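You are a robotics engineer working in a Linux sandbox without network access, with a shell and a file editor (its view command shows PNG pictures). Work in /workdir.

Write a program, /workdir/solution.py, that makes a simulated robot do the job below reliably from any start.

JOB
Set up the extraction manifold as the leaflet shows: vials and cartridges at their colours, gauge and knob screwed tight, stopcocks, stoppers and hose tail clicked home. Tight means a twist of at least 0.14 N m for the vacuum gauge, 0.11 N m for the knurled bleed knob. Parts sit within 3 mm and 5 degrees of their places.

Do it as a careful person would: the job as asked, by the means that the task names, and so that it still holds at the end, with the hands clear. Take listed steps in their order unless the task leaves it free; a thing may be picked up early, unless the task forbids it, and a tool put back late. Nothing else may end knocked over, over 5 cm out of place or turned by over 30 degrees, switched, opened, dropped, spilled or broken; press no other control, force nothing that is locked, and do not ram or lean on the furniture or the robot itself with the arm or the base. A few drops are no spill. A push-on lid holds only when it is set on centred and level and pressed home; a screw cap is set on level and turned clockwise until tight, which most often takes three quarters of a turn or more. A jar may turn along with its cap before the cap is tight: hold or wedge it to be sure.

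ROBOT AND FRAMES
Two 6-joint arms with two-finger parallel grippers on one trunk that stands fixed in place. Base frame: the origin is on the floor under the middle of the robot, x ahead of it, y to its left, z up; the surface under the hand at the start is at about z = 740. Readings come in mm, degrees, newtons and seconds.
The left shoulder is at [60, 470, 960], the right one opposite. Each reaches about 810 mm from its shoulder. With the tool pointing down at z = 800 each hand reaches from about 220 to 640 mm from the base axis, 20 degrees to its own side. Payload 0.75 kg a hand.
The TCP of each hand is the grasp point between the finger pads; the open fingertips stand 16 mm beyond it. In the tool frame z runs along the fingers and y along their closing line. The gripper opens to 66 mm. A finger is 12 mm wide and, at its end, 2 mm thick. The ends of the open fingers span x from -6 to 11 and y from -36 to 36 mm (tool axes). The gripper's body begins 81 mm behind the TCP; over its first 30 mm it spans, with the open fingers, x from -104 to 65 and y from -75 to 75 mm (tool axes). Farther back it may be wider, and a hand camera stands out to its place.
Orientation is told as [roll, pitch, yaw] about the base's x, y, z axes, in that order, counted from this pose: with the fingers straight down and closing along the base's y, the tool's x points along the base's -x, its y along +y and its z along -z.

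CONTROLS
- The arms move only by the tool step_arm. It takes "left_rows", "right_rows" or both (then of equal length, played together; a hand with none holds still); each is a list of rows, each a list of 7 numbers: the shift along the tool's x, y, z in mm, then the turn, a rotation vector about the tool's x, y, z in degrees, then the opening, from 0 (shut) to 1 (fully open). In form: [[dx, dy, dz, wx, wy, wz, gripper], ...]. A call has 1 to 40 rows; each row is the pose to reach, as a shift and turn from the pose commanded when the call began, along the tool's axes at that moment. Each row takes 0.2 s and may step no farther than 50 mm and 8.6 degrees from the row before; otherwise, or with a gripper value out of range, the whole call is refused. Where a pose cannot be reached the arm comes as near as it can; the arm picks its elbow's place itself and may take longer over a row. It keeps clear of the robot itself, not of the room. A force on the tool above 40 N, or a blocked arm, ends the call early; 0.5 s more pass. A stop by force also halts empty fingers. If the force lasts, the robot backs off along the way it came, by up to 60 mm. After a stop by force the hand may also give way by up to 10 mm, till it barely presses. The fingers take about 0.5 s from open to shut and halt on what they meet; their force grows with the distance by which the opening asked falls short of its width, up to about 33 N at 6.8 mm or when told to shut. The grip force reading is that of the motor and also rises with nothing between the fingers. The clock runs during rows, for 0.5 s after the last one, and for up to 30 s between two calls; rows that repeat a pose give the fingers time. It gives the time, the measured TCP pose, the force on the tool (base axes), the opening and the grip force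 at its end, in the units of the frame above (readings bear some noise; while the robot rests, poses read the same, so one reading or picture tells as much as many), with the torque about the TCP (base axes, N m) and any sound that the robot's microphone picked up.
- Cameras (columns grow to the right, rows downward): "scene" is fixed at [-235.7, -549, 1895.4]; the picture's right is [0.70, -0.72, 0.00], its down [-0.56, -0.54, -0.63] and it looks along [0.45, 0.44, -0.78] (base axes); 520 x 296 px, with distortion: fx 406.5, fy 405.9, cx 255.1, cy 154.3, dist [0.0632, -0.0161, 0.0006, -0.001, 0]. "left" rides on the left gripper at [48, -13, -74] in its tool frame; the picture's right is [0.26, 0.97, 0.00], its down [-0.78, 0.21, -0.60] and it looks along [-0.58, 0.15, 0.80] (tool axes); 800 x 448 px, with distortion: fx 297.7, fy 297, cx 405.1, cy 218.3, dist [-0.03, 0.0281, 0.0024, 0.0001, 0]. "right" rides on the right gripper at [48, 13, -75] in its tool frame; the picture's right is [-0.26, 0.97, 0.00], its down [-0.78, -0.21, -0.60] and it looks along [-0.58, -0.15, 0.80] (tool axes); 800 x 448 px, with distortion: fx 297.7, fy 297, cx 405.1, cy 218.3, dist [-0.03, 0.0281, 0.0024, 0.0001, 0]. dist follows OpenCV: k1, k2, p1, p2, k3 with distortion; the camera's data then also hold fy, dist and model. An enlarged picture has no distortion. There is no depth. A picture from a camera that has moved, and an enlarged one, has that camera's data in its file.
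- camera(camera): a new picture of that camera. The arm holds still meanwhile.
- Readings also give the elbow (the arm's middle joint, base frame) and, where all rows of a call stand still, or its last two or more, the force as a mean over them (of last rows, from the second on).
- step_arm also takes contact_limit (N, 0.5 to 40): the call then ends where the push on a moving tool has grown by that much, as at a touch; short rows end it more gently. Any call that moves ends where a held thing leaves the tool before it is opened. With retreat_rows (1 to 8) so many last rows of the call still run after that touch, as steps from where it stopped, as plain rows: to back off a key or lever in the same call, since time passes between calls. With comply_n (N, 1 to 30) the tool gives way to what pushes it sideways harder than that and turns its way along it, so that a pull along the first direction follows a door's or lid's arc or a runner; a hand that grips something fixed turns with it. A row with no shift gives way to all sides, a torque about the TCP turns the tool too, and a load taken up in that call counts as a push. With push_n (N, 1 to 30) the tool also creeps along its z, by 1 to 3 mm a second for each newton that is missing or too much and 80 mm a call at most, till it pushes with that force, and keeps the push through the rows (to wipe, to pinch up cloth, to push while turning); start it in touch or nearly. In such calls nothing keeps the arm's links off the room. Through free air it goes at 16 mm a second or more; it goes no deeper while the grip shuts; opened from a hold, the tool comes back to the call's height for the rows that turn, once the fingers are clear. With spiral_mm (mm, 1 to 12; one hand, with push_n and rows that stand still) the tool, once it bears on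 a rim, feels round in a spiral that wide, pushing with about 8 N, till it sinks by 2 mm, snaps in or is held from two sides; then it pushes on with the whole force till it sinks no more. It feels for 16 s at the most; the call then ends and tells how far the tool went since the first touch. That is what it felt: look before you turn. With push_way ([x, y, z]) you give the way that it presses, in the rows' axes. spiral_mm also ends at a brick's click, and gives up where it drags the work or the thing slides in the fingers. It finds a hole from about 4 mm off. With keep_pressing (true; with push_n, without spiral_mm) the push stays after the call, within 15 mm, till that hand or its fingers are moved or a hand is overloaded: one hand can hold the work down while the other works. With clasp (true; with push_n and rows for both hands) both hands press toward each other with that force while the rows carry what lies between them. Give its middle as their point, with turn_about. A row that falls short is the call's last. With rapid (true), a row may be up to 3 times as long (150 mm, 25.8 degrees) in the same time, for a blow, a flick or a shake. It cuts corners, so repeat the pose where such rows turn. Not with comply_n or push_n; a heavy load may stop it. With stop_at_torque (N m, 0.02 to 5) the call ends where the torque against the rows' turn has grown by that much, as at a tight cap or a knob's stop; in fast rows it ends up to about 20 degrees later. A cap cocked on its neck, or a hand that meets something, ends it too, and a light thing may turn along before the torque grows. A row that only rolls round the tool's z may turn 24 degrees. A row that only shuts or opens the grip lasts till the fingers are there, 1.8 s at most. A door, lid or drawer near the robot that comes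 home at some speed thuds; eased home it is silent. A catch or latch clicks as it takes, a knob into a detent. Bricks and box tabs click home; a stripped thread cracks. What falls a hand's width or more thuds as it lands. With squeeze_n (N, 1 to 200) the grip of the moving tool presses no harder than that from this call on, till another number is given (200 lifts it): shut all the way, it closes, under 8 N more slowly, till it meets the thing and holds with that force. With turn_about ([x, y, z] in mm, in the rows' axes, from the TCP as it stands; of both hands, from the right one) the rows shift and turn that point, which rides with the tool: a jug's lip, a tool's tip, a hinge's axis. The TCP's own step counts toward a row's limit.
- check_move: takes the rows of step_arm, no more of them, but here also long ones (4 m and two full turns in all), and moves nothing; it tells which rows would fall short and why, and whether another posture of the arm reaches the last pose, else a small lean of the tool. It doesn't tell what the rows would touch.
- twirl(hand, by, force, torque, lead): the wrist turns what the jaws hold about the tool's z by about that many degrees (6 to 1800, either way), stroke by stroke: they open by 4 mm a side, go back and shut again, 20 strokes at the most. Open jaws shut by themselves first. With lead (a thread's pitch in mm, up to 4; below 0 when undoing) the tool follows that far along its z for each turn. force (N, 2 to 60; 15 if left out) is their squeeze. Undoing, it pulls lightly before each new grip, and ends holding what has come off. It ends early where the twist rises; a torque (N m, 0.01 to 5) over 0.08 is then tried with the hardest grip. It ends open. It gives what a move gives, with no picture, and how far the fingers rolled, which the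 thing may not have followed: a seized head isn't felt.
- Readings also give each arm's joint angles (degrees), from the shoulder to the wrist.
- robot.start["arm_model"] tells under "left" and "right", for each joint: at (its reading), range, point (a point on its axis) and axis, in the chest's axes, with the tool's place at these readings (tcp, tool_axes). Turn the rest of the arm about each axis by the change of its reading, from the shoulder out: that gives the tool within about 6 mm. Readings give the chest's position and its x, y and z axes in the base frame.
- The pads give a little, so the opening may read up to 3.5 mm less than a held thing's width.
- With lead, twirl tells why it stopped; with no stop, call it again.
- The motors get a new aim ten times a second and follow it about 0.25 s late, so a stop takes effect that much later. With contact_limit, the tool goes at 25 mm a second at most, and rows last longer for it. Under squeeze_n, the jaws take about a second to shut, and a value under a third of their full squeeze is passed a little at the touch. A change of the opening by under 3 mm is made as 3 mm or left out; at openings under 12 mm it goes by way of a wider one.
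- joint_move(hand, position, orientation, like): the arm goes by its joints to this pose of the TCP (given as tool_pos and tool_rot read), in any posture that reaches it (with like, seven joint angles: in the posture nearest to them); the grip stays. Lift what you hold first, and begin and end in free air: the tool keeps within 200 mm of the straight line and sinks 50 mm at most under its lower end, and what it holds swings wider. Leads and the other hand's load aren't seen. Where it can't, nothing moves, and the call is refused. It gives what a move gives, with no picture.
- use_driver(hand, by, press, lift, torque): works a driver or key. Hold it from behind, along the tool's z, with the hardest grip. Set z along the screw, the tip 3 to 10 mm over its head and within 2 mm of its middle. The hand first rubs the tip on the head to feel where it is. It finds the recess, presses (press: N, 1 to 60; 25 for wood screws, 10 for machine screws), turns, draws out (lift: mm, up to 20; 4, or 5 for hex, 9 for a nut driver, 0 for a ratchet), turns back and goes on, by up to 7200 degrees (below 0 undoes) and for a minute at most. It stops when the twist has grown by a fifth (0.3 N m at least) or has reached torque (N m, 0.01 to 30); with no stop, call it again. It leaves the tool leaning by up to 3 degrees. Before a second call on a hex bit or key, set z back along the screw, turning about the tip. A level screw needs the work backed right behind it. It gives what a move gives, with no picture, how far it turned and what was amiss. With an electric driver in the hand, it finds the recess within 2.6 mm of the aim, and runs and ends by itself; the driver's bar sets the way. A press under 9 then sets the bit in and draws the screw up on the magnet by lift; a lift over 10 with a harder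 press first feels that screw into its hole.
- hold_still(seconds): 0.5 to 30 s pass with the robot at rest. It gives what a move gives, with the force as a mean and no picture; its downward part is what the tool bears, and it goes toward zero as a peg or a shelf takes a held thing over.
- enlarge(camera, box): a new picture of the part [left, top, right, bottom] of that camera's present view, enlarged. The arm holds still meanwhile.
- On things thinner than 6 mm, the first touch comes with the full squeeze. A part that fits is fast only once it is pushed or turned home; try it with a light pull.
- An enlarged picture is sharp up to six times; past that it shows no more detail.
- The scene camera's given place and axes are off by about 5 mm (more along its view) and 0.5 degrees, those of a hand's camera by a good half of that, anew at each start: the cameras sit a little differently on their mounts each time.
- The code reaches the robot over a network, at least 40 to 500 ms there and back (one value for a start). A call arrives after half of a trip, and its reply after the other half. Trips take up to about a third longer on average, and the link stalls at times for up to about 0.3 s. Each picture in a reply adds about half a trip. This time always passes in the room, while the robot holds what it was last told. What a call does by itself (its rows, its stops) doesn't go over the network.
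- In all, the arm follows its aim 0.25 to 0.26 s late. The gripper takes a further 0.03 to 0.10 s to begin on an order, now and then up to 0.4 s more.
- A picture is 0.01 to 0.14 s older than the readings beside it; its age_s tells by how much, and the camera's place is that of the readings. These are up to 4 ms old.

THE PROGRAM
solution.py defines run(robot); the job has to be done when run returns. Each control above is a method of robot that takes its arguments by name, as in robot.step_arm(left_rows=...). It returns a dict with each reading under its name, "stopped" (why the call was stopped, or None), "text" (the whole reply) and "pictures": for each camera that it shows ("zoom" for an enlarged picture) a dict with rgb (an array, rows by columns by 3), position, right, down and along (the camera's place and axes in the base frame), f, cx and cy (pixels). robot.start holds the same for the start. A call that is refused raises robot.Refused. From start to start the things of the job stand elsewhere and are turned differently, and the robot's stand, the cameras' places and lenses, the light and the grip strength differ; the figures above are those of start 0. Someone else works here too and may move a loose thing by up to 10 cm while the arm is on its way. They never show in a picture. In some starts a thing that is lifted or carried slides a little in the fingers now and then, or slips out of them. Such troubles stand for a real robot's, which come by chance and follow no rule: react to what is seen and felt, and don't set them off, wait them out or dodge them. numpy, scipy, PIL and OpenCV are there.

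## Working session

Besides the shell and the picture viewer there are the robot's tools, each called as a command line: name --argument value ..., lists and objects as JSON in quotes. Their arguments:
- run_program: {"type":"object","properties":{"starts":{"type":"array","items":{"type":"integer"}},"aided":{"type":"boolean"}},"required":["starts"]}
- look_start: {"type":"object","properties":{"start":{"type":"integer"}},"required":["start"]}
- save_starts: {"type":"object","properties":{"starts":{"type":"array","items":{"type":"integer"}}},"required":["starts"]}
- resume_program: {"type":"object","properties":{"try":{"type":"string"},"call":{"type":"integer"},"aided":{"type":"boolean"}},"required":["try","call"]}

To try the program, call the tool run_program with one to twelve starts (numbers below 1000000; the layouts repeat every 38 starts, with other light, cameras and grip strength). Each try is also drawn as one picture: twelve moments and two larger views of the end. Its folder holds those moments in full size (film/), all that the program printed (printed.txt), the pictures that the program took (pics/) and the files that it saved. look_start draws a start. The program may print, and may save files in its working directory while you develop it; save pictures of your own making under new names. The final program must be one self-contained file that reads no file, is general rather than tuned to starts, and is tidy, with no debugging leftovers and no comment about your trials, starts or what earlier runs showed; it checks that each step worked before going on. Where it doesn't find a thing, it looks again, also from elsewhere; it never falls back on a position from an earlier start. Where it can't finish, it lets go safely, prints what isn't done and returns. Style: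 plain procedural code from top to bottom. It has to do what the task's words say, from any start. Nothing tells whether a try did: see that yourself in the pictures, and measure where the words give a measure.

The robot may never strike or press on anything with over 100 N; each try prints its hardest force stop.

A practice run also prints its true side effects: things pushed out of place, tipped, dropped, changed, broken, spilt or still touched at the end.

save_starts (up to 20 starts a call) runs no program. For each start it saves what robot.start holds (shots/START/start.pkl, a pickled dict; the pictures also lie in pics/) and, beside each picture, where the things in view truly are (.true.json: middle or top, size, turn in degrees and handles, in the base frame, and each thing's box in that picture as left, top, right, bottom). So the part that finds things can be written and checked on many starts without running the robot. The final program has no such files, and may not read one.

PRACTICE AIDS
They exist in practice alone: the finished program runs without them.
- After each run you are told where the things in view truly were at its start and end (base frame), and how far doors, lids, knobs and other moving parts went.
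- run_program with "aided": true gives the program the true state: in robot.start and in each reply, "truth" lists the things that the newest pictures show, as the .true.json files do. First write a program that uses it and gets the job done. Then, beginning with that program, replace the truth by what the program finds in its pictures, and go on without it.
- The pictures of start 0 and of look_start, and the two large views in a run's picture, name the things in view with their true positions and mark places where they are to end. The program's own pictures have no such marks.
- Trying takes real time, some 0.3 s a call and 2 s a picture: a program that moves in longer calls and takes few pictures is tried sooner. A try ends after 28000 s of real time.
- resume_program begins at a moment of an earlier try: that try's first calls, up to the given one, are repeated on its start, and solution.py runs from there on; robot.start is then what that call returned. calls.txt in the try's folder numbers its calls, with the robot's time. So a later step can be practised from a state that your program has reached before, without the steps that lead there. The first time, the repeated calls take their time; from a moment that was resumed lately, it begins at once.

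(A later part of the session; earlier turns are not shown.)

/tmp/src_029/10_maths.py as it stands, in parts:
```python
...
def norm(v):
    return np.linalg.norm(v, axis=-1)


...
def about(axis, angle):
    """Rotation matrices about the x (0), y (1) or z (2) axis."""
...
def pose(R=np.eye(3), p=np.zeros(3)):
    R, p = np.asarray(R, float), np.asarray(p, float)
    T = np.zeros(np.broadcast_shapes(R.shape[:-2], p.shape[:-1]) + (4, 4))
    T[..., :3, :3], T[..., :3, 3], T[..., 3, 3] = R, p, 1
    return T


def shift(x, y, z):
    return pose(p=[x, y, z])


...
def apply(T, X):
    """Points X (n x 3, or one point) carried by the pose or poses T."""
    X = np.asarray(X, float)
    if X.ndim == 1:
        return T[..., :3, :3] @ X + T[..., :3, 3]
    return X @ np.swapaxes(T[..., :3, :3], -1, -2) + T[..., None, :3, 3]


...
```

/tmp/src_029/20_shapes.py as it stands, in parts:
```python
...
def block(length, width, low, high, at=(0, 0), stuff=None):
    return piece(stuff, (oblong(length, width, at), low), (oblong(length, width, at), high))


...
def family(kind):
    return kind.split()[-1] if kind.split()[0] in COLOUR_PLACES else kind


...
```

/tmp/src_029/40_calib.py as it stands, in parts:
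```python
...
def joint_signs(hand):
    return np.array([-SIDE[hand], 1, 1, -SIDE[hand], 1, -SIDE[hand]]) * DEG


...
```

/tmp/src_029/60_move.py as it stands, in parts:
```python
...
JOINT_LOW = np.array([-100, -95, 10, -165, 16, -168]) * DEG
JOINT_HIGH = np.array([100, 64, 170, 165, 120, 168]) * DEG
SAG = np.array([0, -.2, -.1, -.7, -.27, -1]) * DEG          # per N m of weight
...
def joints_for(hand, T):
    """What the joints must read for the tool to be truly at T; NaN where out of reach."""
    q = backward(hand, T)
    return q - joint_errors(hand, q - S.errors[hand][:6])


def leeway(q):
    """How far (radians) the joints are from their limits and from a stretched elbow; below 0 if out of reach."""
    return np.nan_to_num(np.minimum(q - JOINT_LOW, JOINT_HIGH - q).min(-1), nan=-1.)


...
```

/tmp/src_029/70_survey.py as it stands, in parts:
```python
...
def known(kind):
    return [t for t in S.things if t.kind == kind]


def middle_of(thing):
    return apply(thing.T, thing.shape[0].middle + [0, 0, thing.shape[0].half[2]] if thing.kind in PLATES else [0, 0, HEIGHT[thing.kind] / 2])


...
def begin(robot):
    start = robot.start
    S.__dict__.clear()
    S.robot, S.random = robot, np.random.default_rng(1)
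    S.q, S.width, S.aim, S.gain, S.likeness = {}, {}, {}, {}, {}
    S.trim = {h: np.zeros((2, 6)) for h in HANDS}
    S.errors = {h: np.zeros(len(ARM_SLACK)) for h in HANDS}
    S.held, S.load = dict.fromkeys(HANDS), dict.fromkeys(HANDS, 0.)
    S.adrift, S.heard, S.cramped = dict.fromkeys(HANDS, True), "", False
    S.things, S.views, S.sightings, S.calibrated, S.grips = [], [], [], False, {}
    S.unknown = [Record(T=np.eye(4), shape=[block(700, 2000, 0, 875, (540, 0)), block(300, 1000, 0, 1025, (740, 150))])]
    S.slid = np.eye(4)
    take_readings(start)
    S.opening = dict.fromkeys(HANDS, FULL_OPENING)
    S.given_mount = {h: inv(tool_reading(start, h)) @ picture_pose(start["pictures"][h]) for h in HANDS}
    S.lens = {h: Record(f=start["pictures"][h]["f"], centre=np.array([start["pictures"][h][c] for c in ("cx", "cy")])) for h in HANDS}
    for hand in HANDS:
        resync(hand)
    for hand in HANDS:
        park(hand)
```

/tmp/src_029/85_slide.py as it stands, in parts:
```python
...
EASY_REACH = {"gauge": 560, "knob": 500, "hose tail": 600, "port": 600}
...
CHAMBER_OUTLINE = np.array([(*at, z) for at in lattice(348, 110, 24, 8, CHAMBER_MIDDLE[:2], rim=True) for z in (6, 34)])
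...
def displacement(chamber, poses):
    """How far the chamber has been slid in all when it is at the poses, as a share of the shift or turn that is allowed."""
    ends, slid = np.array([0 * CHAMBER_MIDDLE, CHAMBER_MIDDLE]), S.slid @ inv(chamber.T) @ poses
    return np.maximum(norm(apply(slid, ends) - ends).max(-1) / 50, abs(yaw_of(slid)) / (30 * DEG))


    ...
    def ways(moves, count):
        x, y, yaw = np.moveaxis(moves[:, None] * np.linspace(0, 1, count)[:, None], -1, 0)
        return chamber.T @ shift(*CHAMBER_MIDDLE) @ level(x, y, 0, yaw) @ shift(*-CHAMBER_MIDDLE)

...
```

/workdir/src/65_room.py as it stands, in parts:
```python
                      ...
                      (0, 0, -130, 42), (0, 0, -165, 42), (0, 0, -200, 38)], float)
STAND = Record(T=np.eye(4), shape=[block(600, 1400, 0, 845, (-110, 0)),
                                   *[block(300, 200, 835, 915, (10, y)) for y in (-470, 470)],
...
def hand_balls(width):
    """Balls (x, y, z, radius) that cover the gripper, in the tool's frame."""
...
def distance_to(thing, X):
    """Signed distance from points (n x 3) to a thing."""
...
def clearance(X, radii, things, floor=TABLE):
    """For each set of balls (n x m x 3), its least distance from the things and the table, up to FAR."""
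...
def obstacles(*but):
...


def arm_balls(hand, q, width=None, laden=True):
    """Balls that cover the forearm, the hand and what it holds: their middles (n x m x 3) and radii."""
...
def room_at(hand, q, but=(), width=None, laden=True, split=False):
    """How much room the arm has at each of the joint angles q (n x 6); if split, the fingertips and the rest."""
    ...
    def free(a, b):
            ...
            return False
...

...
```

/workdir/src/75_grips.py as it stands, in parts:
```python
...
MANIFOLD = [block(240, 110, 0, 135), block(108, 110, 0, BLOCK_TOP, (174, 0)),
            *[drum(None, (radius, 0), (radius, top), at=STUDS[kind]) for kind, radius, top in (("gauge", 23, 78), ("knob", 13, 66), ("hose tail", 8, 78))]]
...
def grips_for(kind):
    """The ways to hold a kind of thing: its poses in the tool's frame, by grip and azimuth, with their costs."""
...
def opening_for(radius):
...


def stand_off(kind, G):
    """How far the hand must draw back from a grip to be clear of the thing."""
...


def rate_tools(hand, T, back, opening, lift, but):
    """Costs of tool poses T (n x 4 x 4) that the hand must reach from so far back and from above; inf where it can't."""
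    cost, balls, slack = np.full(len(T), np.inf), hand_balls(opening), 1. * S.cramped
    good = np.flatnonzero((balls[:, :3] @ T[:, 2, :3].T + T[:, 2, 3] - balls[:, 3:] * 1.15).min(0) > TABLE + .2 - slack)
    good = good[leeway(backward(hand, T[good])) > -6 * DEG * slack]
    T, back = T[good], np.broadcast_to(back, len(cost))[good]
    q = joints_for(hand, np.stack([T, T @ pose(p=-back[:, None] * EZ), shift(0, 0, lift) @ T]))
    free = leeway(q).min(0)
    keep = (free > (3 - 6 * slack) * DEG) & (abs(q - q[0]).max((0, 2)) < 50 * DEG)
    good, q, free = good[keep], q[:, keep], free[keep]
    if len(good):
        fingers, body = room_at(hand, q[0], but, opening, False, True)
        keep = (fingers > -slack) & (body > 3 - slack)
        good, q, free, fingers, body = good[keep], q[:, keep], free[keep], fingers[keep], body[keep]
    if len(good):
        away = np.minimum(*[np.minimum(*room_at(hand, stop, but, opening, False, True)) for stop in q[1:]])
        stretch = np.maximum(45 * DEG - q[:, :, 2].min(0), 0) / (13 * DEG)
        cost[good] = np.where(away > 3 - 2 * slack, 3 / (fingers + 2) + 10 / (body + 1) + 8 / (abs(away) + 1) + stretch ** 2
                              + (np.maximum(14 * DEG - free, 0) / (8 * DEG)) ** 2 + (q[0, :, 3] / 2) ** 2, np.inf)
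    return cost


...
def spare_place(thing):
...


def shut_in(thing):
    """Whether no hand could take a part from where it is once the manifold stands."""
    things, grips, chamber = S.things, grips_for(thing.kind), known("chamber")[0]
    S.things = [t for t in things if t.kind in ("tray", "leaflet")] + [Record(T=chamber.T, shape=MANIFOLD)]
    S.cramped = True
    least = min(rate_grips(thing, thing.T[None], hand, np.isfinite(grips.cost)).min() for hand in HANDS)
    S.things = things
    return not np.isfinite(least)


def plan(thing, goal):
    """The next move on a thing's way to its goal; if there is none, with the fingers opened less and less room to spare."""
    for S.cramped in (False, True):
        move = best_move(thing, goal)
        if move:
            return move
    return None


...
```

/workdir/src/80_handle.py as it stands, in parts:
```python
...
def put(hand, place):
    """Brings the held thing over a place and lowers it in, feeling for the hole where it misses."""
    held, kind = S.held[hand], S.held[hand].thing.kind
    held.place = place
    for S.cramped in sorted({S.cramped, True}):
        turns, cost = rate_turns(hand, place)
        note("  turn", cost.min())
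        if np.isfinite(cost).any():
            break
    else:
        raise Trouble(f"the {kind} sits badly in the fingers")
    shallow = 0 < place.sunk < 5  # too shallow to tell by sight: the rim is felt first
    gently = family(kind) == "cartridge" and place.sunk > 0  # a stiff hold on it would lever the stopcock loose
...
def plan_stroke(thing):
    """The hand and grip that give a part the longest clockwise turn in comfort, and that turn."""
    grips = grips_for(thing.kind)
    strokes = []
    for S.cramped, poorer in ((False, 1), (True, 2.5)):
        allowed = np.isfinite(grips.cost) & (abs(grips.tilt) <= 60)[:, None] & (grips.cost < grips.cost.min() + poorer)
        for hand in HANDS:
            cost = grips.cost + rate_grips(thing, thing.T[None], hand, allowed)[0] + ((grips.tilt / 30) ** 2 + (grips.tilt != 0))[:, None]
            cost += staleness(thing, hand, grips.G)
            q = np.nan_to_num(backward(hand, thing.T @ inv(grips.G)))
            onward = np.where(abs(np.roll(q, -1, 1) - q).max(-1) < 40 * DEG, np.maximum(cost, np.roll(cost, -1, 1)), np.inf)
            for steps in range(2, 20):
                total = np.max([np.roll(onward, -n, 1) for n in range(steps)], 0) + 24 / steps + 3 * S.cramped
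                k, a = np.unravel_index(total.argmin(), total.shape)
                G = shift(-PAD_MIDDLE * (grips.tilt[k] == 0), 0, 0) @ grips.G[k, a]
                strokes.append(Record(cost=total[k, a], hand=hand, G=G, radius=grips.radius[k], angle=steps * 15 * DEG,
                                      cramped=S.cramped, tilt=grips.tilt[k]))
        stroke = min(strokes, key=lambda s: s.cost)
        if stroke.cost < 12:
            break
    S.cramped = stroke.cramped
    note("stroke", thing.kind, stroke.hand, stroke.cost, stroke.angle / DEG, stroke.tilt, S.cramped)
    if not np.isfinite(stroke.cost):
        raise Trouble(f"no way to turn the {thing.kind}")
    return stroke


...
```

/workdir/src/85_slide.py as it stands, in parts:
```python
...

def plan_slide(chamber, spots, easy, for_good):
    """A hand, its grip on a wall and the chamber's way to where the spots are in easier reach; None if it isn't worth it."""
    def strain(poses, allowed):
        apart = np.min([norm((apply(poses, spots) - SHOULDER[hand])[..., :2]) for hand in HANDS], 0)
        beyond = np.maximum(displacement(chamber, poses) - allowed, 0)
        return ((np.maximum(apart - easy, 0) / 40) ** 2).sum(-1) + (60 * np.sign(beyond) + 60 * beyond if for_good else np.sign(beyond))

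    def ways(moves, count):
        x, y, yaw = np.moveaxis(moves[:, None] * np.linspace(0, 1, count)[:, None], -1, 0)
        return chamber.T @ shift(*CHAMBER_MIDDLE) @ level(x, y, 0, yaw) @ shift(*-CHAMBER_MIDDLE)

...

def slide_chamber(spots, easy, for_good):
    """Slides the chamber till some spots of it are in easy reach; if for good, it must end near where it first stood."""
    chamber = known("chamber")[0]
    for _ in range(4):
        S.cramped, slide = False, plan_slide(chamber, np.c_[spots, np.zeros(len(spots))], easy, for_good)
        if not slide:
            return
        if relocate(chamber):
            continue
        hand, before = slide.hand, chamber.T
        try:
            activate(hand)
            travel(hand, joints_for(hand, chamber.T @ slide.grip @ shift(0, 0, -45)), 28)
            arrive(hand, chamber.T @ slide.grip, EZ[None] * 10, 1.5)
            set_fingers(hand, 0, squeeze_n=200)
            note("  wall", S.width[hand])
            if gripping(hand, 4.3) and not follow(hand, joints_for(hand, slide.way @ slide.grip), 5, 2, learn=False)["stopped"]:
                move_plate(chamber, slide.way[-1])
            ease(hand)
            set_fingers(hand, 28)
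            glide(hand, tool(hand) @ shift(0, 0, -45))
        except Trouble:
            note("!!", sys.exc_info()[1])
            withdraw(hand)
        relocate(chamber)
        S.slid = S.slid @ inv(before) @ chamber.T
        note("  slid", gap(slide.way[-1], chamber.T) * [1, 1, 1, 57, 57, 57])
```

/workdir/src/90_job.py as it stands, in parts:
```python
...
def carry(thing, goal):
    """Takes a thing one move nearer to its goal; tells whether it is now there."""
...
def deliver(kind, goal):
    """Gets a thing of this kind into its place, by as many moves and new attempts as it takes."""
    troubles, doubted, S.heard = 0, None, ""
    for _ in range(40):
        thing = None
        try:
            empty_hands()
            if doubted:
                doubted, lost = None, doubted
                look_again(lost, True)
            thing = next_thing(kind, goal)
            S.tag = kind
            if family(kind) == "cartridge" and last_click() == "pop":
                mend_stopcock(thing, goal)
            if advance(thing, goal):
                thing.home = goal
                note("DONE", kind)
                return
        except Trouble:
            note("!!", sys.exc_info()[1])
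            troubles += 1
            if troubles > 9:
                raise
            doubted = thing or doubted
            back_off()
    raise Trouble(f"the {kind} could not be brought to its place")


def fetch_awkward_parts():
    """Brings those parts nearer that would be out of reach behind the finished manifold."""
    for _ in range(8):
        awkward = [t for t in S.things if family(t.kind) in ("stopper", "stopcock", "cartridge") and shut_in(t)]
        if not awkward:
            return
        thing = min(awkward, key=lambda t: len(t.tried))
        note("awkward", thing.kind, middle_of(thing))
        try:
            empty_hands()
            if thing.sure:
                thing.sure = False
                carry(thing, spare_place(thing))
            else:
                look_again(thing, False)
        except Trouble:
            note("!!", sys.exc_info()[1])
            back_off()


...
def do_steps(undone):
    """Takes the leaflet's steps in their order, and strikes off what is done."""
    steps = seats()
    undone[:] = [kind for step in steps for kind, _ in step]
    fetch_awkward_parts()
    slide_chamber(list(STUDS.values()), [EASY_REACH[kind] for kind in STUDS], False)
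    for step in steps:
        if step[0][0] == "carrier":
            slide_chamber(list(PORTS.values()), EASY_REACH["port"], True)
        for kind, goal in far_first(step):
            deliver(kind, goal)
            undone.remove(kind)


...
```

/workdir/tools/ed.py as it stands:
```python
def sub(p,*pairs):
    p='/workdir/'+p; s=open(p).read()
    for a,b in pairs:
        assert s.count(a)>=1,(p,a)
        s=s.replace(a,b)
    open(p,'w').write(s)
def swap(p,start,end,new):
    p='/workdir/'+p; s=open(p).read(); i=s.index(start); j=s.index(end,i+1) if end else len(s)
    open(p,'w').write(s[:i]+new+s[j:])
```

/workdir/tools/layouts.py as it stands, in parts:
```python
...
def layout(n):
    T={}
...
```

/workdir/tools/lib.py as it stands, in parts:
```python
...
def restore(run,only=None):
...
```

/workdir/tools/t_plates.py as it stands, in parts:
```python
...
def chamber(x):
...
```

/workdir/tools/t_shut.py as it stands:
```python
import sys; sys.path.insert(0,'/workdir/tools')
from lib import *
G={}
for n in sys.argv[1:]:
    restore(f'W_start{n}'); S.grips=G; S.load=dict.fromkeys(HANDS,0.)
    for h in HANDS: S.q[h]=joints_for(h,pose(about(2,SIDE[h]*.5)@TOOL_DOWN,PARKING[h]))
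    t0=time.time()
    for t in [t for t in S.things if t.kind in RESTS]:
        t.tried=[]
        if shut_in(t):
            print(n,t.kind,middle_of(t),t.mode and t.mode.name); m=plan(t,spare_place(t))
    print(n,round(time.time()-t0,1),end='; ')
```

```bash
cd /workdir; cat > tools/t_reach.py <<'E'
import sys; sys.path.insert(0,'/workdir/tools')
from lib import *
restore(sys.argv[1],[]); S.grips={}; S.cramped=True; S.load=dict.fromkeys(HANDS,0.)
for h in HANDS: S.q[h]=joints_for(h,pose(about(2,SIDE[h]*.5)@TOOL_DOWN,PARKING[h]))
for t in S.things:
    if t.kind in RESTS and sys.argv[2] in t.kind and shut_in(t):
        g=grips_for(t.kind); print(t.kind,t.mode and t.mode.name,middle_of(t), t.T[:3,2])
        for h in HANDS:
          for R in set(g.radius):
            ok=np.isfinite(g.cost)&(g.radius==R)[:,None]; T=t.T@inv(g.G[ok]); back=stand_off(t.kind,g.G[ok]); tilt=np.broadcast_to(g.tilt[:,None],ok.shape)[ok]
            q=joints_for(h,np.stack([T,T@pose(p=-back[:,None]*EZ),shift(0,0,25)@T]))
            fin=np.isfinite(q).all((0,2)); free=leeway(q).min(0); i=np.flatnonzero(fin&(free>-12*DEG))
            if len(i):
                f,b=room_at(h,q[0,i],[t],opening_for(R),False,True); sc=np.minimum(np.minimum(f+1,b-2),(free[i]/DEG+3))
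                for j in np.argsort(-sc)[:2]:
                    k=i[j]; X,r=arm_balls(h,q[0,k][None],opening_for(R),False)
                    near=sorted((round(float(clearance(X,r,[o],0)[0]),1),getattr(o,'kind','stand')) for o in obstacles(t))[:2]
                    print('  ',h,R,'tilt',tilt[k],'free',round(free[k]/DEG,1),'f,b',f[j].round(1),b[j].round(1),(q[0,k]/DEG).round(),near)
E
python tools/t_reach.py W_start24 stopcock; python tools/t_reach.py W_start26 'blue cart'; python tools/t_reach.py W_start19 'hose'
```

```text
stopcock lying [592.06  -1.26 746.79] [-0.73  0.68  0.  ]
   left 6.0 tilt -50 free -9.4 f,b -8.2 -16.5 [-30.  73.  41. -65.  45.  35.] [(-16.5, 'chamber'), (34.1, 'leaflet')]
   left 6.0 tilt -50 free -8.4 f,b -5.9 -16.9 [-30.  72.  43. -66.  45.  35.] [(-16.9, 'chamber'), (35.5, 'leaflet')]
   right 19.05 tilt 180 free -7.0 f,b 2.6 -2.1 [ 40.  71.  34.   6.  43. 170.] [(-2.1, 'chamber'), (38.0, 'green cartridge')]
   right 19.05 tilt 180 free -8.3 f,b 2.1 1.4 [ 40.  72.  31.   5.  45. -10.] [(1.4, 'chamber'), (37.8, 'green cartridge')]
   right 6.0 tilt -80 free -6.5 f,b -1.5 -16.7 [ 45.  71.  35. -13.  42.  98.] [(-16.7, 'chamber'), (42.1, 'green cartridge')]
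   right 6.0 tilt -70 free -10.1 f,b -2.2 -19.1 [ 49.  74.  29. -28.  48. 111.] [(-19.1, 'chamber'), (60.0, 'blue cartridge')]
blue cartridge lying [643.51 -23.6  752.51] [0.98 0.03 0.17]
   left 11.1 tilt 120 free -11.1 f,b -5.2 -7.2 [-39.  73.  43. -35.   7. -17.] [(-7.2, 'green cartridge'), (-6.6, 'red cartridge')]
   left 11.1 tilt 120 free -10.9 f,b -6.9 -8.6 [-40.  72.  45. -39.   5. -13.] [(-8.6, 'tray'), (-7.3, 'red cartridge')]
   right 11.1 tilt -110 free -3.4 f,b -1.9 6.7 [  36.   67.   44.   17.   28. -151.] [(6.7, 'yellow cartridge'), (11.3, 'tray')]
   right 11.1 tilt 110 free -3.9 f,b -2.3 6.8 [35. 68. 43. 17. 29. 29.] [(6.8, 'yellow cartridge'), (13.7, 'red cartridge')]
hose tail leaning [ 251.4  -108.94  746.83] [ 0.19 -0.97 -0.12]
   left 8.0 tilt 120 free 12.5 f,b -2.1 2.0 [-65.  52.  71. -29.  40.  34.] [(-2.1, 'tray'), (2.0, 'stand')]
   left 8.0 tilt -120 free 12.9 f,b -2.5 2.2 [ -65.   51.   72.  -30.   40. -145.] [(-2.5, 'tray'), (2.2, 'stand')]
   left 5.0 tilt -120 free 8.2 f,b -4.5 4.4 [ -65.   56.   63.  -27.   43. -149.] [(-4.5, 'tray'), (4.4, 'stand')]
   left 5.0 tilt 110 free 0.8 f,b -4.5 9.8 [-66.  63.  45. -19.  62.  23.] [(-4.5, 'tray'), (9.8, 'knob')]
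   right 8.0 tilt 120 free 14.2 f,b -2.1 2.0 [ 66.  50.  75.  -5.  81. 136.] [(-2.1, 'tray'), (2.0, 'stand')]
   right 8.0 tilt -120 free 13.6 f,b -2.5 2.2 [ 66.  50.  74.  -5.  81. -43.] [(-2.5, 'tray'), (2.2, 'stand')]
   right 19.005 tilt 180 free 13.9 f,b -2.6 4.5 [  55.   36.  101.   18.   50. -154.] [(-2.6, 'tray'), (4.5, 'knob')]
   right 19.005 tilt 180 free 13.8 f,b -2.7 2.8 [  55.   36.  101.   18.   50. -154.] [(-2.7, 'tray'), (2.8, 'knob')]
   right 5.0 tilt -120 free 16.4 f,b -4.5 4.4 [ 64.  48.  80.  -6.  77. -45.] [(-4.5, 'tray'), (4.4, 'stand')]
   right 5.0 tilt 110 free 21.6 f,b -4.5 9.8 [ 61.  42.  88.   0.  67. 131.] [(-4.5, 'tray'), (9.8, 'knob')]
```

```bash
cd /workdir; cat > tools/t_stand.py <<'E'
import sys; sys.path.insert(0,'/workdir/tools')
from lib import *
OLD=Record(T=np.eye(4), shape=[block(600, 1400, 0, 835, (-115, 0))])
out=[]
for f in sorted(glob.glob('/workdir/runs/02[1-9]*/log.pkl')):
    run=f.split('/')[3]
    try: D,_=restore(run,[])
    except Exception as e: continue
    S.held=dict.fromkeys(HANDS); S.errors={h:np.zeros(15) for h in HANDS}
    for i,(k,kw,r,_) in enumerate(D['log']):
        if k!='step_arm': continue
        h='left' if 'left_rows' in kw else 'right'
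        p=r[h+'_tool_pos']
        if p[0]>400 and abs(p[1])>120 or p[2]>930: continue
        q=np.array(r[h+'_joint angles'])[[0,1,3,4,5,6]]*joint_signs(h)
        X,rad=arm_balls(h,q[None],r[h+'_width'],False); d=distance_to(OLD,X[0])-rad; j=d.argmin(); bad="robot's body" in r['text']
        if d[j]<22 or bad: out.append((round(float(d[j]),1),bad,run,i,X[0,j].round(),rad[j],np.round(p)))
out.sort(key=lambda o:o[0]); last=None
for o in out:
    key=(o[2],o[3]//15)
    if o[1] or key!=last: print(*o)
    last=key
E
python tools/t_stand.py | head -40
```

```text
-7.1 False 029_start19 233 [192.  -8. 869.] 42.0 [341.  22. 805.]
1.2 True 029_start19 229 [191.  -8. 874.] 38.0 [372.  29. 797.]
2.6 False 029_start18 1039 [145. -13. 857.] 19.0 [238.   9. 760.]
3.0 False 029_start18 243 [205.  99. 829.] 17.0 [272.  84. 763.]
3.1 False 029_start18 1041 [145. -13. 857.] 19.0 [237.   8. 761.]
3.3 False 029_start19 227 [191.  -8. 876.] 38.0 [372.  29. 798.]
3.5 False 029_start18 242 [205.  99. 829.] 17.0 [273.  84. 763.]
3.9 False 029_start18 1038 [145. -14. 858.] 19.0 [239.   8. 761.]
4.5 False 029_start24 128 [206. -31. 840.] 17.0 [282. -57. 759.]
4.6 False 029_start40 1144 [204.  65. 845.] 17.0 [285.  94. 803.]
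4.7 False 029_start24 129 [206. -30. 841.] 17.0 [282. -57. 760.]
4.9 False 028_start16 149 [206.  11. 841.] 17.0 [250. 112. 808.]
4.9 False 029_start19 125 [ 189. -134.  857.] 17.0 [249. -92. 768.]
5.0 False 028_start16 148 [206.  11. 841.] 17.0 [250. 112. 808.]
5.0 False 029_start24 130 [206. -30. 842.] 17.0 [282. -57. 760.]
5.3 False 021_start0 582 [206. -30. 844.] 17.0 [283. -11. 792.]
5.3 False 028_start16 150 [206.  12. 842.] 17.0 [250. 113. 809.]
5.4 False 026_start15 326 [207. -51. 836.] 17.0 [298. -57. 804.]
5.5 True 029_start19 124 [ 189. -134.  857.] 17.0 [249. -92. 768.]
5.6 False 029_start19 175 [191.  90. 834.] 0.0 [243.  98. 765.]
5.6 False 029_start19 226 [191.  -9. 878.] 38.0 [372.  28. 801.]
5.7 False 029_start19 161 [ 196. -138.  855.] 17.0 [248. -89. 764.]
5.8 False 028_start2 617 [208. -69. 837.] 17.0 [ 280. -117.  762.]
5.9 False 029_start19 160 [ 196. -137.  855.] 17.0 [249. -88. 765.]
5.9 False 029_start24 150 [203. -33. 875.] 38.0 [384. -82. 805.]
6.0 False 029_start19 163 [ 196. -138.  855.] 17.0 [249. -90. 764.]
6.1 False 028_start2 616 [208. -68. 836.] 17.0 [ 281. -116.  762.]
6.4 False 029_start19 173 [185.  67. 858.] 17.0 [243.  98. 764.]
6.5 False 029_start18 241 [200. 101. 853.] 17.0 [268.  86. 786.]
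6.6 False 029_start19 164 [ 197. -139.  855.] 17.0 [250. -90. 765.]
6.6 False 029_start19 165 [ 198. -139.  855.] 17.0 [251. -89. 765.]
6.9 False 023_start0 538 [203. -25. 850.] 17.0 [262.  13. 758.]
7.2 False 023_start0 541 [204. -26. 850.] 17.0 [263.  11. 759.]
7.2 False 029_start18 836 [ 203. -146.  851.] 17.0 [ 294. -126.  782.]
7.3 False 021_start0 551 [209. -29. 839.] 17.0 [274.  -9. 772.]
7.3 False 029_start19 225 [223.  -2. 867.] 42.0 [372.  29. 803.]
7.4 False 021_start0 506 [209. -29. 841.] 17.0 [273. -10. 772.]
7.4 False 021_start0 555 [209. -30. 839.] 17.0 [276. -11. 772.]
7.4 False 023_start0 540 [204. -26. 850.] 17.0 [263.  11. 759.]
7.5 False 021_start0 505 [208. -28. 842.] 17.0 [272.  -8. 773.]Traceback (most recent call last):
  File "/workdir/tools/t_stand.py", line 21, in <module>
    if o[1] or key!=last: print(*o)
                          ~~~~~^^^^
BrokenPipeError: [Errno 32] Broken pipe
```

```bash
cd /workdir; python - <<'E'
import sys; sys.path.insert(0,'tools')
from ed import *
sub('src/65_room.py',("block(600, 1400, 0, 845, (-110, 0))","block(600, 1400, 0, 838, (-114, 0))"))
sub('src/60_move.py',("np.array([100, 64, 170","np.array([100, 65.5, 170"))
swap('src/85_slide.py','def plan_slide(','    def ways(','''def strain_at(spots, easy):
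    """A cost for poses of the chamber: how far some spots of it lie beyond an easy reach."""
    def cost(poses):
        apart = np.min([norm((apply(poses, np.c_[spots, np.zeros(len(spots))]) - SHOULDER[hand])[..., :2]) for hand in HANDS], 0)
        return ((np.maximum(apart - easy, 0) / 40) ** 2).sum(-1)
    return cost


def crowding(thing):
    """A cost for poses of the chamber: how little room they leave the hand to get at a part."""
    return lambda poses: (np.maximum(125 - norm((apply(poses, CHAMBER_OUTLINE) - middle_of(thing))[..., :2]).min(-1), 0) / 12) ** 2


def plan_slide(chamber, hindrance, for_good):
    """A hand, its grip on a wall and the chamber's way to where it hinders less; None if it isn't worth it."""
    def strain(poses, allowed):
        beyond = np.maximum(displacement(chamber, poses) - allowed, 0)
        return hindrance(poses) + (60 * np.sign(beyond) + 60 * beyond if for_good else np.sign(beyond))

''')
sub('src/85_slide.py',
('''def slide_chamber(spots, easy, for_good):
    """Slides the chamber till some spots of it are in easy reach; if for good, it must end near where it first stood."""''',
'''def slide_chamber(hindrance, for_good=False):
    """Slides the chamber to where a cost of its pose is low; if for good, it must end near where it first stood."""'''),
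("plan_slide(chamber, np.c_[spots, np.zeros(len(spots))], easy, for_good)","plan_slide(chamber, hindrance, for_good)"))
sub('src/90_job.py',
("slide_chamber(list(STUDS.values()), [EASY_REACH[kind] for kind in STUDS], False)","slide_chamber(strain_at(list(STUDS.values()), [EASY_REACH[kind] for kind in STUDS]))"),
("""slide_chamber(list(PORTS.values()), EASY_REACH["port"], True)""","""slide_chamber(strain_at(list(PORTS.values()), EASY_REACH["port"]), for_good=True)"""),
("""    for _ in range(8):
        awkward = [t for t in S.things if family(t.kind) in ("stopper", "stopcock", "cartridge") and shut_in(t)]
""","""    manifold = Record(T=known("chamber")[0].T, shape=MANIFOLD)
    for _ in range(8):
        awkward = [t for t in S.things if family(t.kind) in ("stopper", "stopcock", "cartridge") and shut_in(t, manifold)]
"""),
("""                thing.sure = False
                carry(thing, spare_place(thing))
""","""                thing.sure = False
                if not plan(thing, spare_place(thing)):
                    slide_chamber(crowding(thing))
                carry(thing, spare_place(thing))
"""))
sub('src/75_grips.py',
("def shut_in(thing):","def shut_in(thing, manifold):"),
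("""    things, grips, chamber = S.things, grips_for(thing.kind), known("chamber")[0]
    S.things = [t for t in things if t.kind in ("tray", "leaflet")] + [Record(T=chamber.T, shape=MANIFOLD)]
    S.cramped = True
""","""    things, grips = S.things, grips_for(thing.kind)
    S.things, S.cramped = [t for t in things if t.kind in ("tray", "leaflet")] + [manifold], True
"""))
sub('tools/t_shut.py',("if shut_in(t):","if shut_in(t,M):"),("    t0=time.time()\n","    t0=time.time(); S.slid=np.eye(4); ch=known('chamber')[0]; M=Record(T=ch.T,shape=MANIFOLD)\n"),
("m=plan(t,spare_place(t))","""m=plan(t,spare_place(t))
            if not m:
                S.cramped=False; s=plan_slide(ch,crowding(t),False)
                if s: ch.T=s.way[-1]; m=plan(t,spare_place(t))"""))
sub('tools/t_reach.py',("shut_in(t)","shut_in(t,Record(T=known('chamber')[0].T,shape=MANIFOLD))"))
E
python tools/t_shut.py 24 26 17 19; cat tools/mock.py
```

```text
24 stopcock [592.06  -1.26 746.79] lying
0 no grip stopcock inf 0.57
0 no grip stopcock inf 0.56
0 slide 31.47 0.00 1500 ('left', array([ 88., -51., 114.]), np.float64(3.3900641175314314), array([-17.44, -33.94,   0.  ,  -0.  ,  -0.  , -11.72]))
0 no grip stopcock inf 0.57
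0 no grip stopcock inf 0.56
24 9.3; 26 blue cartridge [643.51 -23.6  752.51] lying
0 no grip blue cartridge inf 1.45
0 no grip blue cartridge inf 1.44
0 slide 0.00 0.00 0 None
26 4.0; 17 green cartridge [579.23 163.63 783.06] upright
0 plan green cartridge left tilt 40 height 41.67 grip 0.82 take 3.54 total 5.15 direct 5.15 False
17 4.8; 19 4.7; """dev: a kinematic stand-in for the robot, to catch plain errors"""
import sys; sys.path.insert(0,'/workdir/tools')
from lib import *
class Mock:
    class Refused(Exception): pass
    def __init__(s,n):
        s.start=pickle.load(open(f'/workdir/shots/{n}/start.pkl','rb')); s.t=0; s.n=0
        s.q={h:joint_reading(s.start,h) for h in HANDS}; s.aim=dict(s.q); s.w={h:66. for h in HANDS}; s.stop={h:7.8 for h in HANDS}
    def reply(s):
        r=dict(time_s=s.t,stopped=None,text='',pictures={})
        for h in HANDS:
            T=forward(h,s.q[h]); r[h+'_tool_pos']=T[:3,3].round(1); r[h+'_tool_rot']=Rotation.from_matrix(T[:3,:3]@TOOL_DOWN).as_euler('xyz',degrees=True).round(1)
            r[h+'_joint angles']=np.insert(s.q[h]/joint_signs(h),2,0).round(1); r[h+'_width']=s.w[h]; r[h+'_contact_force']=[0,0,0]; r[h+'_torque']=[0,0,.4*(hasattr(s,'thing') and s.thing.kind in THREADS and S.opening[h]==0 and s.thing.turned>2*np.pi*THREADS[s.thing.kind].turns-.3)]; r[h+'_grasp_force']=0
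        return r
    def go(s,h,aim):
        s.aim[h]=aim; sag,fr=lag(h,s.q[h]); s.q[h]=np.clip(s.q[h],aim-sag-fr,aim-sag+fr); s.t+=.2
    def step_arm(s,left_rows=None,right_rows=None,**k):
        text=''
        if 'stop_at_torque' in k and s.thing.turned>2*np.pi*THREADS[s.thing.kind].turns-.3: s.t+=1; return {**s.reply(),'stopped':'torque'}
        for h,rows in(('left',left_rows),('right',right_rows)):
            if rows is None: continue
            assert 1<=len(rows)<=40; T0=forward(h,s.aim[h]); rows=np.array(rows,float); d=np.diff(np.vstack([np.zeros(7),rows]),axis=0)
            assert np.isfinite(rows).all() and norm(d[:,:3]).max()<=50 and norm(d[:,3:6]).max()<=8.6 and 0<=rows[:,6].min() and rows[:,6].max()<=1
            for r in rows:
                a=backward_near(h,T0@nudge(r[:6]*[1,1,1,DEG,DEG,DEG]),s.aim[h])
                if not np.isfinite(a).all(): text='out of reach'; break
                s.go(h,a); s.w[h]=r[6]*66 if r[6]>0 else s.stop[h]
        s.t+=.8; s.n+='stop_at_torque' in k
        return {**s.reply(),'text':text,'stopped':None}
    def joint_move(s,hand,position,orientation,like=None):
        s.go(hand,backward_near(hand,pose(Rotation.from_euler('xyz',orientation,degrees=True).as_matrix()@TOOL_DOWN,position),s.q[hand])); return s.reply()
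    def hold_still(s,seconds): s.t+=seconds; return s.reply()
    def twirl(s,**k): return s.reply()
    def check_move(s,**k): return s.reply()
    def camera(s,camera,name=None,z=1):
        p=dict(s.start['pictures'][camera]); T=forward(camera,s.q[camera])@S.given_mount[camera]; s.t+=.6
        p.update(position=T[:3,3],right=T[:3,0],down=T[:3,1],along=T[:3,2]); return {'pictures':{name or camera:p}}
    def enlarge(s,camera,box):
        assert 0<=box[0]<box[2]<=800 and 0<=box[1]<box[3]<=448,box
        return s.camera(camera,'zoom')
if __name__=='__main__':
    n=int(sys.argv[1]); os.makedirs(f'/tmp/m_start{n}',exist_ok=True); os.chdir(f'/tmp/m_start{n}'); os.system('rm -f notes.txt')
    G={}; exec(compile(open('/workdir/solution.py').read(),'solution.py','exec'),G); m=Mock(n); import lib
    _reach=lib.reach_for
    def reach_for(thing,move): m.thing=thing; m.stop[move.hand]=2*move.radius-1; return _reach(thing,move)
    lib.reach_for=reach_for; _refit=lib.refit; _plate=lib.refit_plate; _insp=lib.inspect; _press=lib.press; _grip=lib.check_grip
    def refit(hand,thing): T=thing.T; _refit(hand,thing); thing.T=T; return True
    def refit_plate(v,p,*a): T=p.T; _plate(v,p,*a); lib.move_plate(p,T); return True
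    def inspect(k,p,e,t=None): _insp(k,p,e,t); return Record(T=t.T,mode=t.mode,rating=1.)
    def press(*a): _press(*a); S.heard+='snap'
    def check_grip(h): g=S.held[h].grip; _grip(h); S.held[h].grip=g; S.held[h].thing.handle_seen=True; return True
    lib.refit=refit; lib.refit_plate=refit_plate; lib.inspect=inspect; lib.press=press; lib.check_grip=check_grip
    G['run'](m); print('mock time',round(m.t))
```

```bash
cd /workdir; sed -i 's|^for t in S.things:$|ch=known("chamber")[0]; M=Record(T=ch.T,shape=MANIFOLD); ch.T=ch.T@shift(*eval(sys.argv[3])) if len(sys.argv)>3 else ch.T\nfor t in S.things:|; s|shut_in(t,Record(T=known(.chamber.)\[0\].T,shape=MANIFOLD))|shut_in(t,M)|' tools/t_reach.py; python tools/t_reach.py W_start24 stopcock 0,-60,0;  python tools/t_reach.py W_start26 'blue cart'; python - <<'E'
import sys; sys.path.insert(0,'tools')
from layouts import *
for o in layout(26):
    if 'cartridge' in o['name']: print(o)
restore('W_start26')
for t in S.things:
    if 'cartridge' in t.kind or t.kind=='leaflet': print(t.kind,t.T[:3,3],t.T[:3,2])
E
```

```text
stopcock lying [592.06  -1.26 746.79] [-0.73  0.68  0.  ]
   left 6.0 tilt -50 free 1.1 f,b -0.2 2.6 [-38.  64.  51. -29.  28.  20.] [(2.6, 'chamber'), (60.0, 'blue cartridge')]
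   left 6.0 tilt -60 free -4.3 f,b 0.2 3.6 [-42.  70.  36.   3.  45.  -2.] [(3.6, 'chamber'), (60.0, 'blue cartridge')]
   right 19.05 tilt 180 free -5.5 f,b 2.6 6.0 [ 40.  71.  34.   6.  43. 170.] [(6.0, 'chamber'), (38.0, 'green cartridge')]
   right 19.05 tilt 180 free -5.6 f,b -0.3 14.5 [ 40.  64.  56.  23.  14. -28.] [(14.5, 'chamber'), (32.2, 'green cartridge')]
   right 6.0 tilt -80 free -5.0 f,b -1.5 9.8 [ 45.  71.  35. -13.  42.  98.] [(9.8, 'chamber'), (42.1, 'green cartridge')]
   right 6.0 tilt -70 free -8.6 f,b -2.2 -1.8 [ 49.  74.  29. -28.  48. 111.] [(-1.8, 'chamber'), (60.0, 'blue cartridge')]
blue cartridge lying [643.51 -23.6  752.51] [0.98 0.03 0.17]
   left 11.1 tilt 120 free -10.7 f,b -7.9 -6.7 [-43.  76.  30.  17.  26. -62.] [(-7.9, 'red cartridge'), (-6.7, 'green cartridge')]
   left 11.1 tilt 120 free -11.1 f,b -5.2 -7.2 [-39.  73.  43. -35.   7. -17.] [(-7.2, 'green cartridge'), (-6.6, 'red cartridge')]
   right 11.1 tilt -110 free -1.9 f,b -1.9 6.7 [  36.   67.   44.   17.   28. -151.] [(6.7, 'yellow cartridge'), (11.3, 'tray')]
   right 11.1 tilt -110 free -4.0 f,b -0.4 7.1 [  35.   70.   39.   16.   30. -151.] [(7.1, 'yellow cartridge'), (12.8, 'tray')]
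{'name': 'red extraction cartridge', 'centre': [591.0, 10.0, 752.0], 'size': [27.0, 27.0, 85.0], 'yaw': 97.0, 'tilt': 88, 'foot_top_z': [734.0, 769.0], 'box': [259, 92, 278, 100]}
{'name': 'yellow extraction cartridge', 'centre': [601.0, -166.0, 782.0], 'size': [27.0, 27.0, 85.0], 'yaw': 17.0, 'tilt': 0, 'foot_top_z': [740.0, 825.0], 'box': [283, 62, 290, 78]}
{'name': 'green extraction cartridge', 'centre': [602.0, 37.0, 783.0], 'size': [27.0, 27.0, 85.0], 'yaw': -150.0, 'tilt': 2, 'foot_top_z': [739.0, 826.0], 'box': [262, 85, 268, 101]}
{'name': 'blue extraction cartridge', 'centre': [640.0, -23.0, 757.0], 'size': [27.0, 27.0, 85.0], 'yaw': -91.0, 'tilt': 77, 'foot_top_z': [732.0, 782.0], 'box': [255, 81, 272, 94]}
leaflet [739.37 183.6  874.65] [-0.86 -0.06  0.5 ]
red cartridge [551.66  -1.88 750.55] [0.96 0.27 0.01]
yellow cartridge [ 599.57 -166.99  739.14] [ 0. -0.  1.]
green cartridge [601.32  33.46 740.64] [-0.01  0.03  1.  ]
blue cartridge [601.65 -24.98 745.28] [0.98 0.03 0.17]
```

```bash
cd /workdir; python - <<'E'
import sys; sys.path.insert(0,'tools')
from ed import *
sub('src/85_slide.py',("np.maximum(125 - norm","np.maximum(150 - norm"))
sub('src/75_grips.py',
("for S.cramped in (False, True):\n        move","for S.cramped in (0, 1, 2.5):\n        move"),
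("hand_balls(opening), 1. * S.cramped","hand_balls(opening), S.cramped"),
("> -6 * DEG * slack]","> -6 * DEG * bool(slack)]"),
("(3 - 6 * slack) * DEG","(-3 if slack else 3) * DEG"),
("3 / (fingers + 2) + 10 / (body + 1)","3 / (np.maximum(fingers, -1) + 2) + 3 * np.maximum(-1 - fingers, 0) + 10 / (body + 1)"),
("for S.cramped, poorer in ((False, 1), (True, 2.5)):","for S.cramped, poorer in ((0, 1), (1, 2.5)):"),
("+ [manifold], True","+ [manifold], 1"))  if 0 else None
sub('src/75_grips.py',
("for S.cramped in (False, True):\n        move","for S.cramped in (0, 1, 2.5):  # by so many mm\n        move"),
("hand_balls(opening), 1. * S.cramped","hand_balls(opening), S.cramped"),
("> -6 * DEG * slack]","> -6 * DEG * bool(slack)]"),
("(3 - 6 * slack) * DEG","(-3 if slack else 3) * DEG"),
("3 / (fingers + 2) + 10 / (body + 1)","3 / (fingers.clip(-1) + 2) - 3 * (fingers + 1).clip(None, 0) + 10 / (body + 1)"),
("+ [manifold], True","+ [manifold], 1"))
sub('src/80_handle.py',("for S.cramped, poorer in ((False, 1), (True, 2.5)):","for S.cramped, poorer in ((0, 1), (1, 2.5)):"),
("sorted({S.cramped, True})","sorted({S.cramped, 1})"))
sub('src/85_slide.py',("S.cramped, slide = False, plan_slide(chamber, hindrance, for_good)","S.cramped = 0\n        slide = plan_slide(chamber, hindrance, for_good)"))
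sub('src/70_survey.py',('dict.fromkeys(HANDS, True), "", False','dict.fromkeys(HANDS, True), "", 0'))
E
grep -n "cramped" src/*.py | cut -c1-150; python tools/t_shut.py 24 26
```

```text
src/70_survey.py:249:    S.adrift, S.heard, S.cramped = dict.fromkeys(HANDS, True), "", 0
src/75_grips.py:62:    return min(FULL_OPENING, 2 * (radius + (4 if S.cramped else 7)))
src/75_grips.py:73:    cost, balls, slack = np.full(len(T), np.inf), hand_balls(opening), S.cramped
src/75_grips.py:157:    S.things, S.cramped = [t for t in things if t.kind in ("tray", "leaflet")] + [manifold], 1
src/75_grips.py:165:    for S.cramped in (0, 1, 2.5):  # by so many mm
src/80_handle.py:284:    for S.cramped in sorted({S.cramped, 1}):
src/80_handle.py:411:    for S.cramped, poorer in ((0, 1), (1, 2.5)):
src/80_handle.py:419:                total = np.max([np.roll(onward, -n, 1) for n in range(steps)], 0) + 24 / steps + 3 * S.cramped
src/80_handle.py:423:                                      cramped=S.cramped, tilt=grips.tilt[k]))
src/80_handle.py:427:    S.cramped = stroke.cramped
src/80_handle.py:428:    note("stroke", thing.kind, stroke.hand, stroke.cost, stroke.angle / DEG, stroke.tilt, S.cramped)
src/85_slide.py:68:        S.cramped = 0
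24 stopcock [592.06  -1.26 746.79] lying
0 no grip stopcock inf 0.57
0 no grip stopcock inf 0.56
0 no grip stopcock inf 0.56
0 slide 59.18 0.00 1500 ('left', array([ 92., -51., 114.]), np.float64(3.977411667751826), array([-25.08, -42.57,   0.  ,  -0.  ,  -0.  , -17.98]))
0 no grip stopcock inf 0.57
0 plan stopcock left tilt -50 height 29.80 grip 2.01 take 7.91 total 18.83 direct inf ('plugged', array([ 384., -188.,  750.]))
24 16.5; 26 blue cartridge [643.51 -23.6  752.51] lying
0 no grip blue cartridge inf 1.45
0 no grip blue cartridge inf 1.44
0 plan blue cartridge right tilt -110 height 25.00 grip 2.93 take 20.61 total 29.51 direct inf ('lying', array([ 300., -259.,  751.]))
26 10.0; 
```

```bash
cd /workdir; python - <<'E'
import sys; sys.path.insert(0,'tools')
from ed import *
sub('src/90_job.py',("            troubles += 1\n","            troubles += 1 if thing else 3\n"))
E
grep -h -e slid -e wall -e 'limit at' runs/029_start19/notes.txt runs/029_start30/notes.txt runs/029_start18/notes.txt runs/029_start22/notes.txt runs/029_start40/notes.txt runs/029_start25/notes.txt | sed 's/  */ /g; s/array//g; s/np.float64//' | cut -c1-150; python - <<'E'
import pickle,numpy as np
for run,n in(('029_start19',540),('029_start19',570),('029_start30',449)):
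    L=pickle.load(open(f'/workdir/runs/{run}/log.pkl','rb'))['log']
    for k,kw,r,_ in L[n-2:n+1]:
        h='left' if 'left_rows' in kw else 'right'
        print(run,k,h,len(kw.get(h+'_rows',[])),r[h+'_tool_pos'],r[h+'_tool_rot'],r[h+'_contact_force'],r[h+'_torque'],r[h+'_width'],(r['stopped'] or '')[:40], r['text'].split('\n')[0][:30] if r['stopped'] else '')
E
```

```text
212 slide 8.28 0.00 1500 ('left', ([ 92., -51., 114.]), (4.498181348910963), ([-49.46, -25.5 , 0. , -0. , 0. , -24.82]))
264 wall 7.80
278 slid [ 0.1 0.46 0.27 -0.15 0.16 5.37]
278 slide 1.26 1.35 0 None
1154 slide 89.77 1.35 832 ('left', ([ 43., -51., 114.]), (2.060000029066068), ([21.05, 31.5 , -0. , 0. , 0. , 3.34]))
1174 wall 7.80
1176 >> 540 step_arm stopped in row 6 (left hand): the force on the tool passed its limit at 40 N (the readings are from after the stop); the commande
1184 slid [-18.05 -27.67 -0.1 -0.09 -0.15 -2.98]
1184 slide 85.48 1.27 768 ('left', ([ 47., -51., 114.]), (1.9029319375000973), ([ 9.44, 31.4 , -0. , -0. , 0. , 1.16]))
1203 wall 7.80
1218 slid [ -1.26 -19.01 -1.04 0.15 0.38 0.3 ]
1218 slide 65.71 0.95 325 ('left', ([ 43., -51., 114.]), (1.563473006034762), ([ 5.79, 14.37, 0. , 0. , 0. , 0.64]))
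1238 wall 7.80
1240 >> 570 step_arm stopped in row 7 (left hand): the force on the tool passed its limit at 40 N (the readings are from after the stop); the commande
1248 slid [ -5.5 -15.67 1.21 -0.18 -0.32 -0.92]
1248 slide 65.32 0.94 322 ('left', ([116., 2., 114.]), (1.5914085960484554), ([ 7.12, 9.56, 0. , 0. , -0. , 3.86]))
1263 wall 7.80
1273 slid [-3.26 -7.81 0.72 0.26 -0.52 -2.56]
358 slide 16.50 0.00 1500 ('left', ([ 92., -51., 114.]), (3.9749022974171746), ([-38.34, -38.69, -0. , -0. , -0. , -20.12]))
384 wall 7.80
398 slid [8.08 1.13 0.48 0.18 0.04 1.82]
398 slide 1.36 1.32 0 None
1081 slide 88.23 1.32 838 ('left', ([116., 2., 114.]), (2.030911146052014), ([ 4.79, 24.99, 0. , -0. , 0. , 10.09]))
1097 wall 7.80
1101 >> 449 step_arm stopped in row 13 (left hand): the force on the tool passed its limit at 40 N (the readings are from after the stop); the command
1113 slid [ 2.79 -6.81 0.12 -0.2 -0.26 -2.39]
1113 slide 0.00 0.81 0 None
455 slide 0.82 0.00 0 None
1365 slide 0.00 0.00 0 None
284 slide 0.00 0.00 0 None
1036 slide 0.00 0.00 0 None
258 slide 5.25 0.00 431 ('left', ([116., -1., 114.]), (3.90823807811358), ([ -1.4 , -19.68, 0. , -0. , -0. , -11.56]))
275 wall 7.80
286 slid [ 2.78 -1.57 0.23 0.06 -0.21 1.96]
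286 slide 1.36 0.63 0 None
924 slide 0.00 0.63 0 None
368 slide 0.19 0.00 0 None
1147 slide 0.00 0.00 0 None
029_start19 step_arm left 1 [318.2, 166.0, 854.2] [-0.4, 0.6, 103.8] [-2.1, 1.4, 0.2] [-0.18, 0.04, 0.05] 7.8  
029_start19 step_arm left 14 [322.7, 162.0, 854.3] [0.4, -1.0, 104.5] [10.2, -12.1, 3.7] [0.41, 0.12, 0.14] 7.8 stopped in row 6 (left hand): the force  time_s: 1176.1
029_start19 step_arm left 2 [322.7, 162.1, 854.3] [0.4, -1.0, 104.5] [10.5, -11.8, 3.1] [0.47, 0.12, 0.15] 7.8  
029_start19 step_arm left 1 [337.9, 156.0, 854.9] [-0.6, 0.6, 105.9] [1.4, -3.7, 1.1] [0.31, 0.18, 0.0] 7.8  
029_start19 step_arm left 9 [338.4, 155.5, 854.4] [0.8, -1.5, 105.3] [2.2, -3.6, 5.9] [-0.13, -0.2, 0.0] 7.8 stopped in row 7 (left hand): the force  time_s: 1240.3
029_start19 step_arm left 2 [338.3, 155.6, 854.5] [0.8, -1.5, 105.4] [2.4, -4.1, 4.1] [0.3, 0.1, -0.01] 7.8  
029_start30 step_arm left 1 [472.6, 160.4, 852.1] [2.5, 0.9, -14.5] [-4.5, 3.1, -0.6] [-0.19, 0.02, 0.01] 7.8  
029_start30 step_arm left 15 [504.8, 147.2, 851.9] [2.7, 1.8, -6.3] [16.5, -10.9, 5.2] [0.11, 0.49, 0.01] 7.8 stopped in row 13 (left hand): the force time_s: 1100.7
029_start30 step_arm left 2 [504.8, 147.3, 851.9] [2.7, 1.7, -6.4] [16.9, -11.3, 4.3] [0.18, 0.44, 0.04] 7.8  
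```

```bash
cd /workdir; python tools/show.py c2 029_start19 t1154-1275; python - <<'E'
import pickle,numpy as np
for run,n in(('029_start19',540),('029_start19',555),('029_start19',570),('029_start19',585),('029_start30',449)):
    L=pickle.load(open(f'/workdir/runs/{run}/log.pkl','rb'))['log']
    for i in range(n-4,n+4):
        k,kw,r,_=L[i]
        if k=='step_arm' and 'left_rows' in kw and len(kw['left_rows'])>5 and kw['left_rows'][0][6]==0:
            print(run,i+1,np.array(kw['left_rows'])[[0,2,5,-1]].round(1).tolist(),np.round(np.array(r['left_tool_pos'])-L[i-1][2]['left_tool_pos'],1),r['left_contact_force'],r['left_joint angles'])
E
```

```text
029_start19 540 [[1.9, 2.4, 5.6, -0.4, -1.0, -0.5, 0.0], [4.9, -6.6, 5.9, -0.3, -1.0, -1.6, 0.0], [11.9, -19.8, 6.1, -0.3, -1.0, -2.8, 0.0], [21.6, -35.2, 0.6, 0.0, -0.2, -4.1, 0.0]] [ 4.5 -4.   0.1] [10.2, -12.1, 3.7] [49.6, 20.2, 0.0, 103.7, 0.0, 57.2, 154.1]
029_start19 554 [[-1.6, 3.7, -2.1, -0.3, -0.4, -0.1, 0.0], [-1.6, 10.8, 4.6, 0.0, 0.5, -0.3, 0.0], [-4.7, 24.8, 4.8, 0.1, 0.4, -0.9, 0.0], [-7.1, 34.2, -0.3, -0.2, -0.1, -1.2, 0.0]] [16.1 -4.8 -0.4] [-20.2, 2.3, 5.4] [48.1, 23.2, 0.0, 99.0, 1.3, 58.7, -27.4]
029_start19 570 [[-0.2, -2.1, 6.4, -0.2, -0.8, -0.2, 0.0], [1.8, -9.0, 8.2, -0.3, -1.1, -0.3, 0.0], [4.6, -18.5, 8.4, -0.2, -1.2, -0.7, 0.0], [5.4, -17.2, 2.0, 0.0, -0.4, -0.8, 0.0]] [ 0.5 -0.5 -0.5] [2.2, -3.6, 5.9] [48.4, 22.9, 0.0, 99.2, 0.1, 59.6, 153.7]
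029_start19 583 [[2.3, 2.1, -7.6, 0.2, 0.1, 0.2, 0.0], [-7.6, -0.8, 7.6, -0.8, 0.6, -1.9, 0.0], [-17.3, -3.1, 7.7, -0.8, 0.5, -3.9, 0.0], [-16.7, -4.2, -0.2, -0.1, 0.2, -3.8, 0.0]] [ 5.3 -3.4 -0.7] [-7.1, 2.3, 6.4] [45.2, 39.1, 0.0, 71.0, 0.5, 70.9, 62.7]
029_start30 449 [[0.4, 2.3, -9.4, 0.2, -1.0, 0.2, 0.0], [-6.8, 1.7, 10.6, -0.6, 0.7, -1.9, 0.0], [-21.3, 1.0, 10.5, -0.4, 0.8, -5.4, 0.0], [-43.7, 0.4, -1.1, -0.1, -0.2, -10.2, 0.0]] [ 32.2 -13.2  -0.2] [16.5, -10.9, 5.2] [36.5, 49.2, 0.0, 52.3, -1.4, 81.5, 30.4]
```

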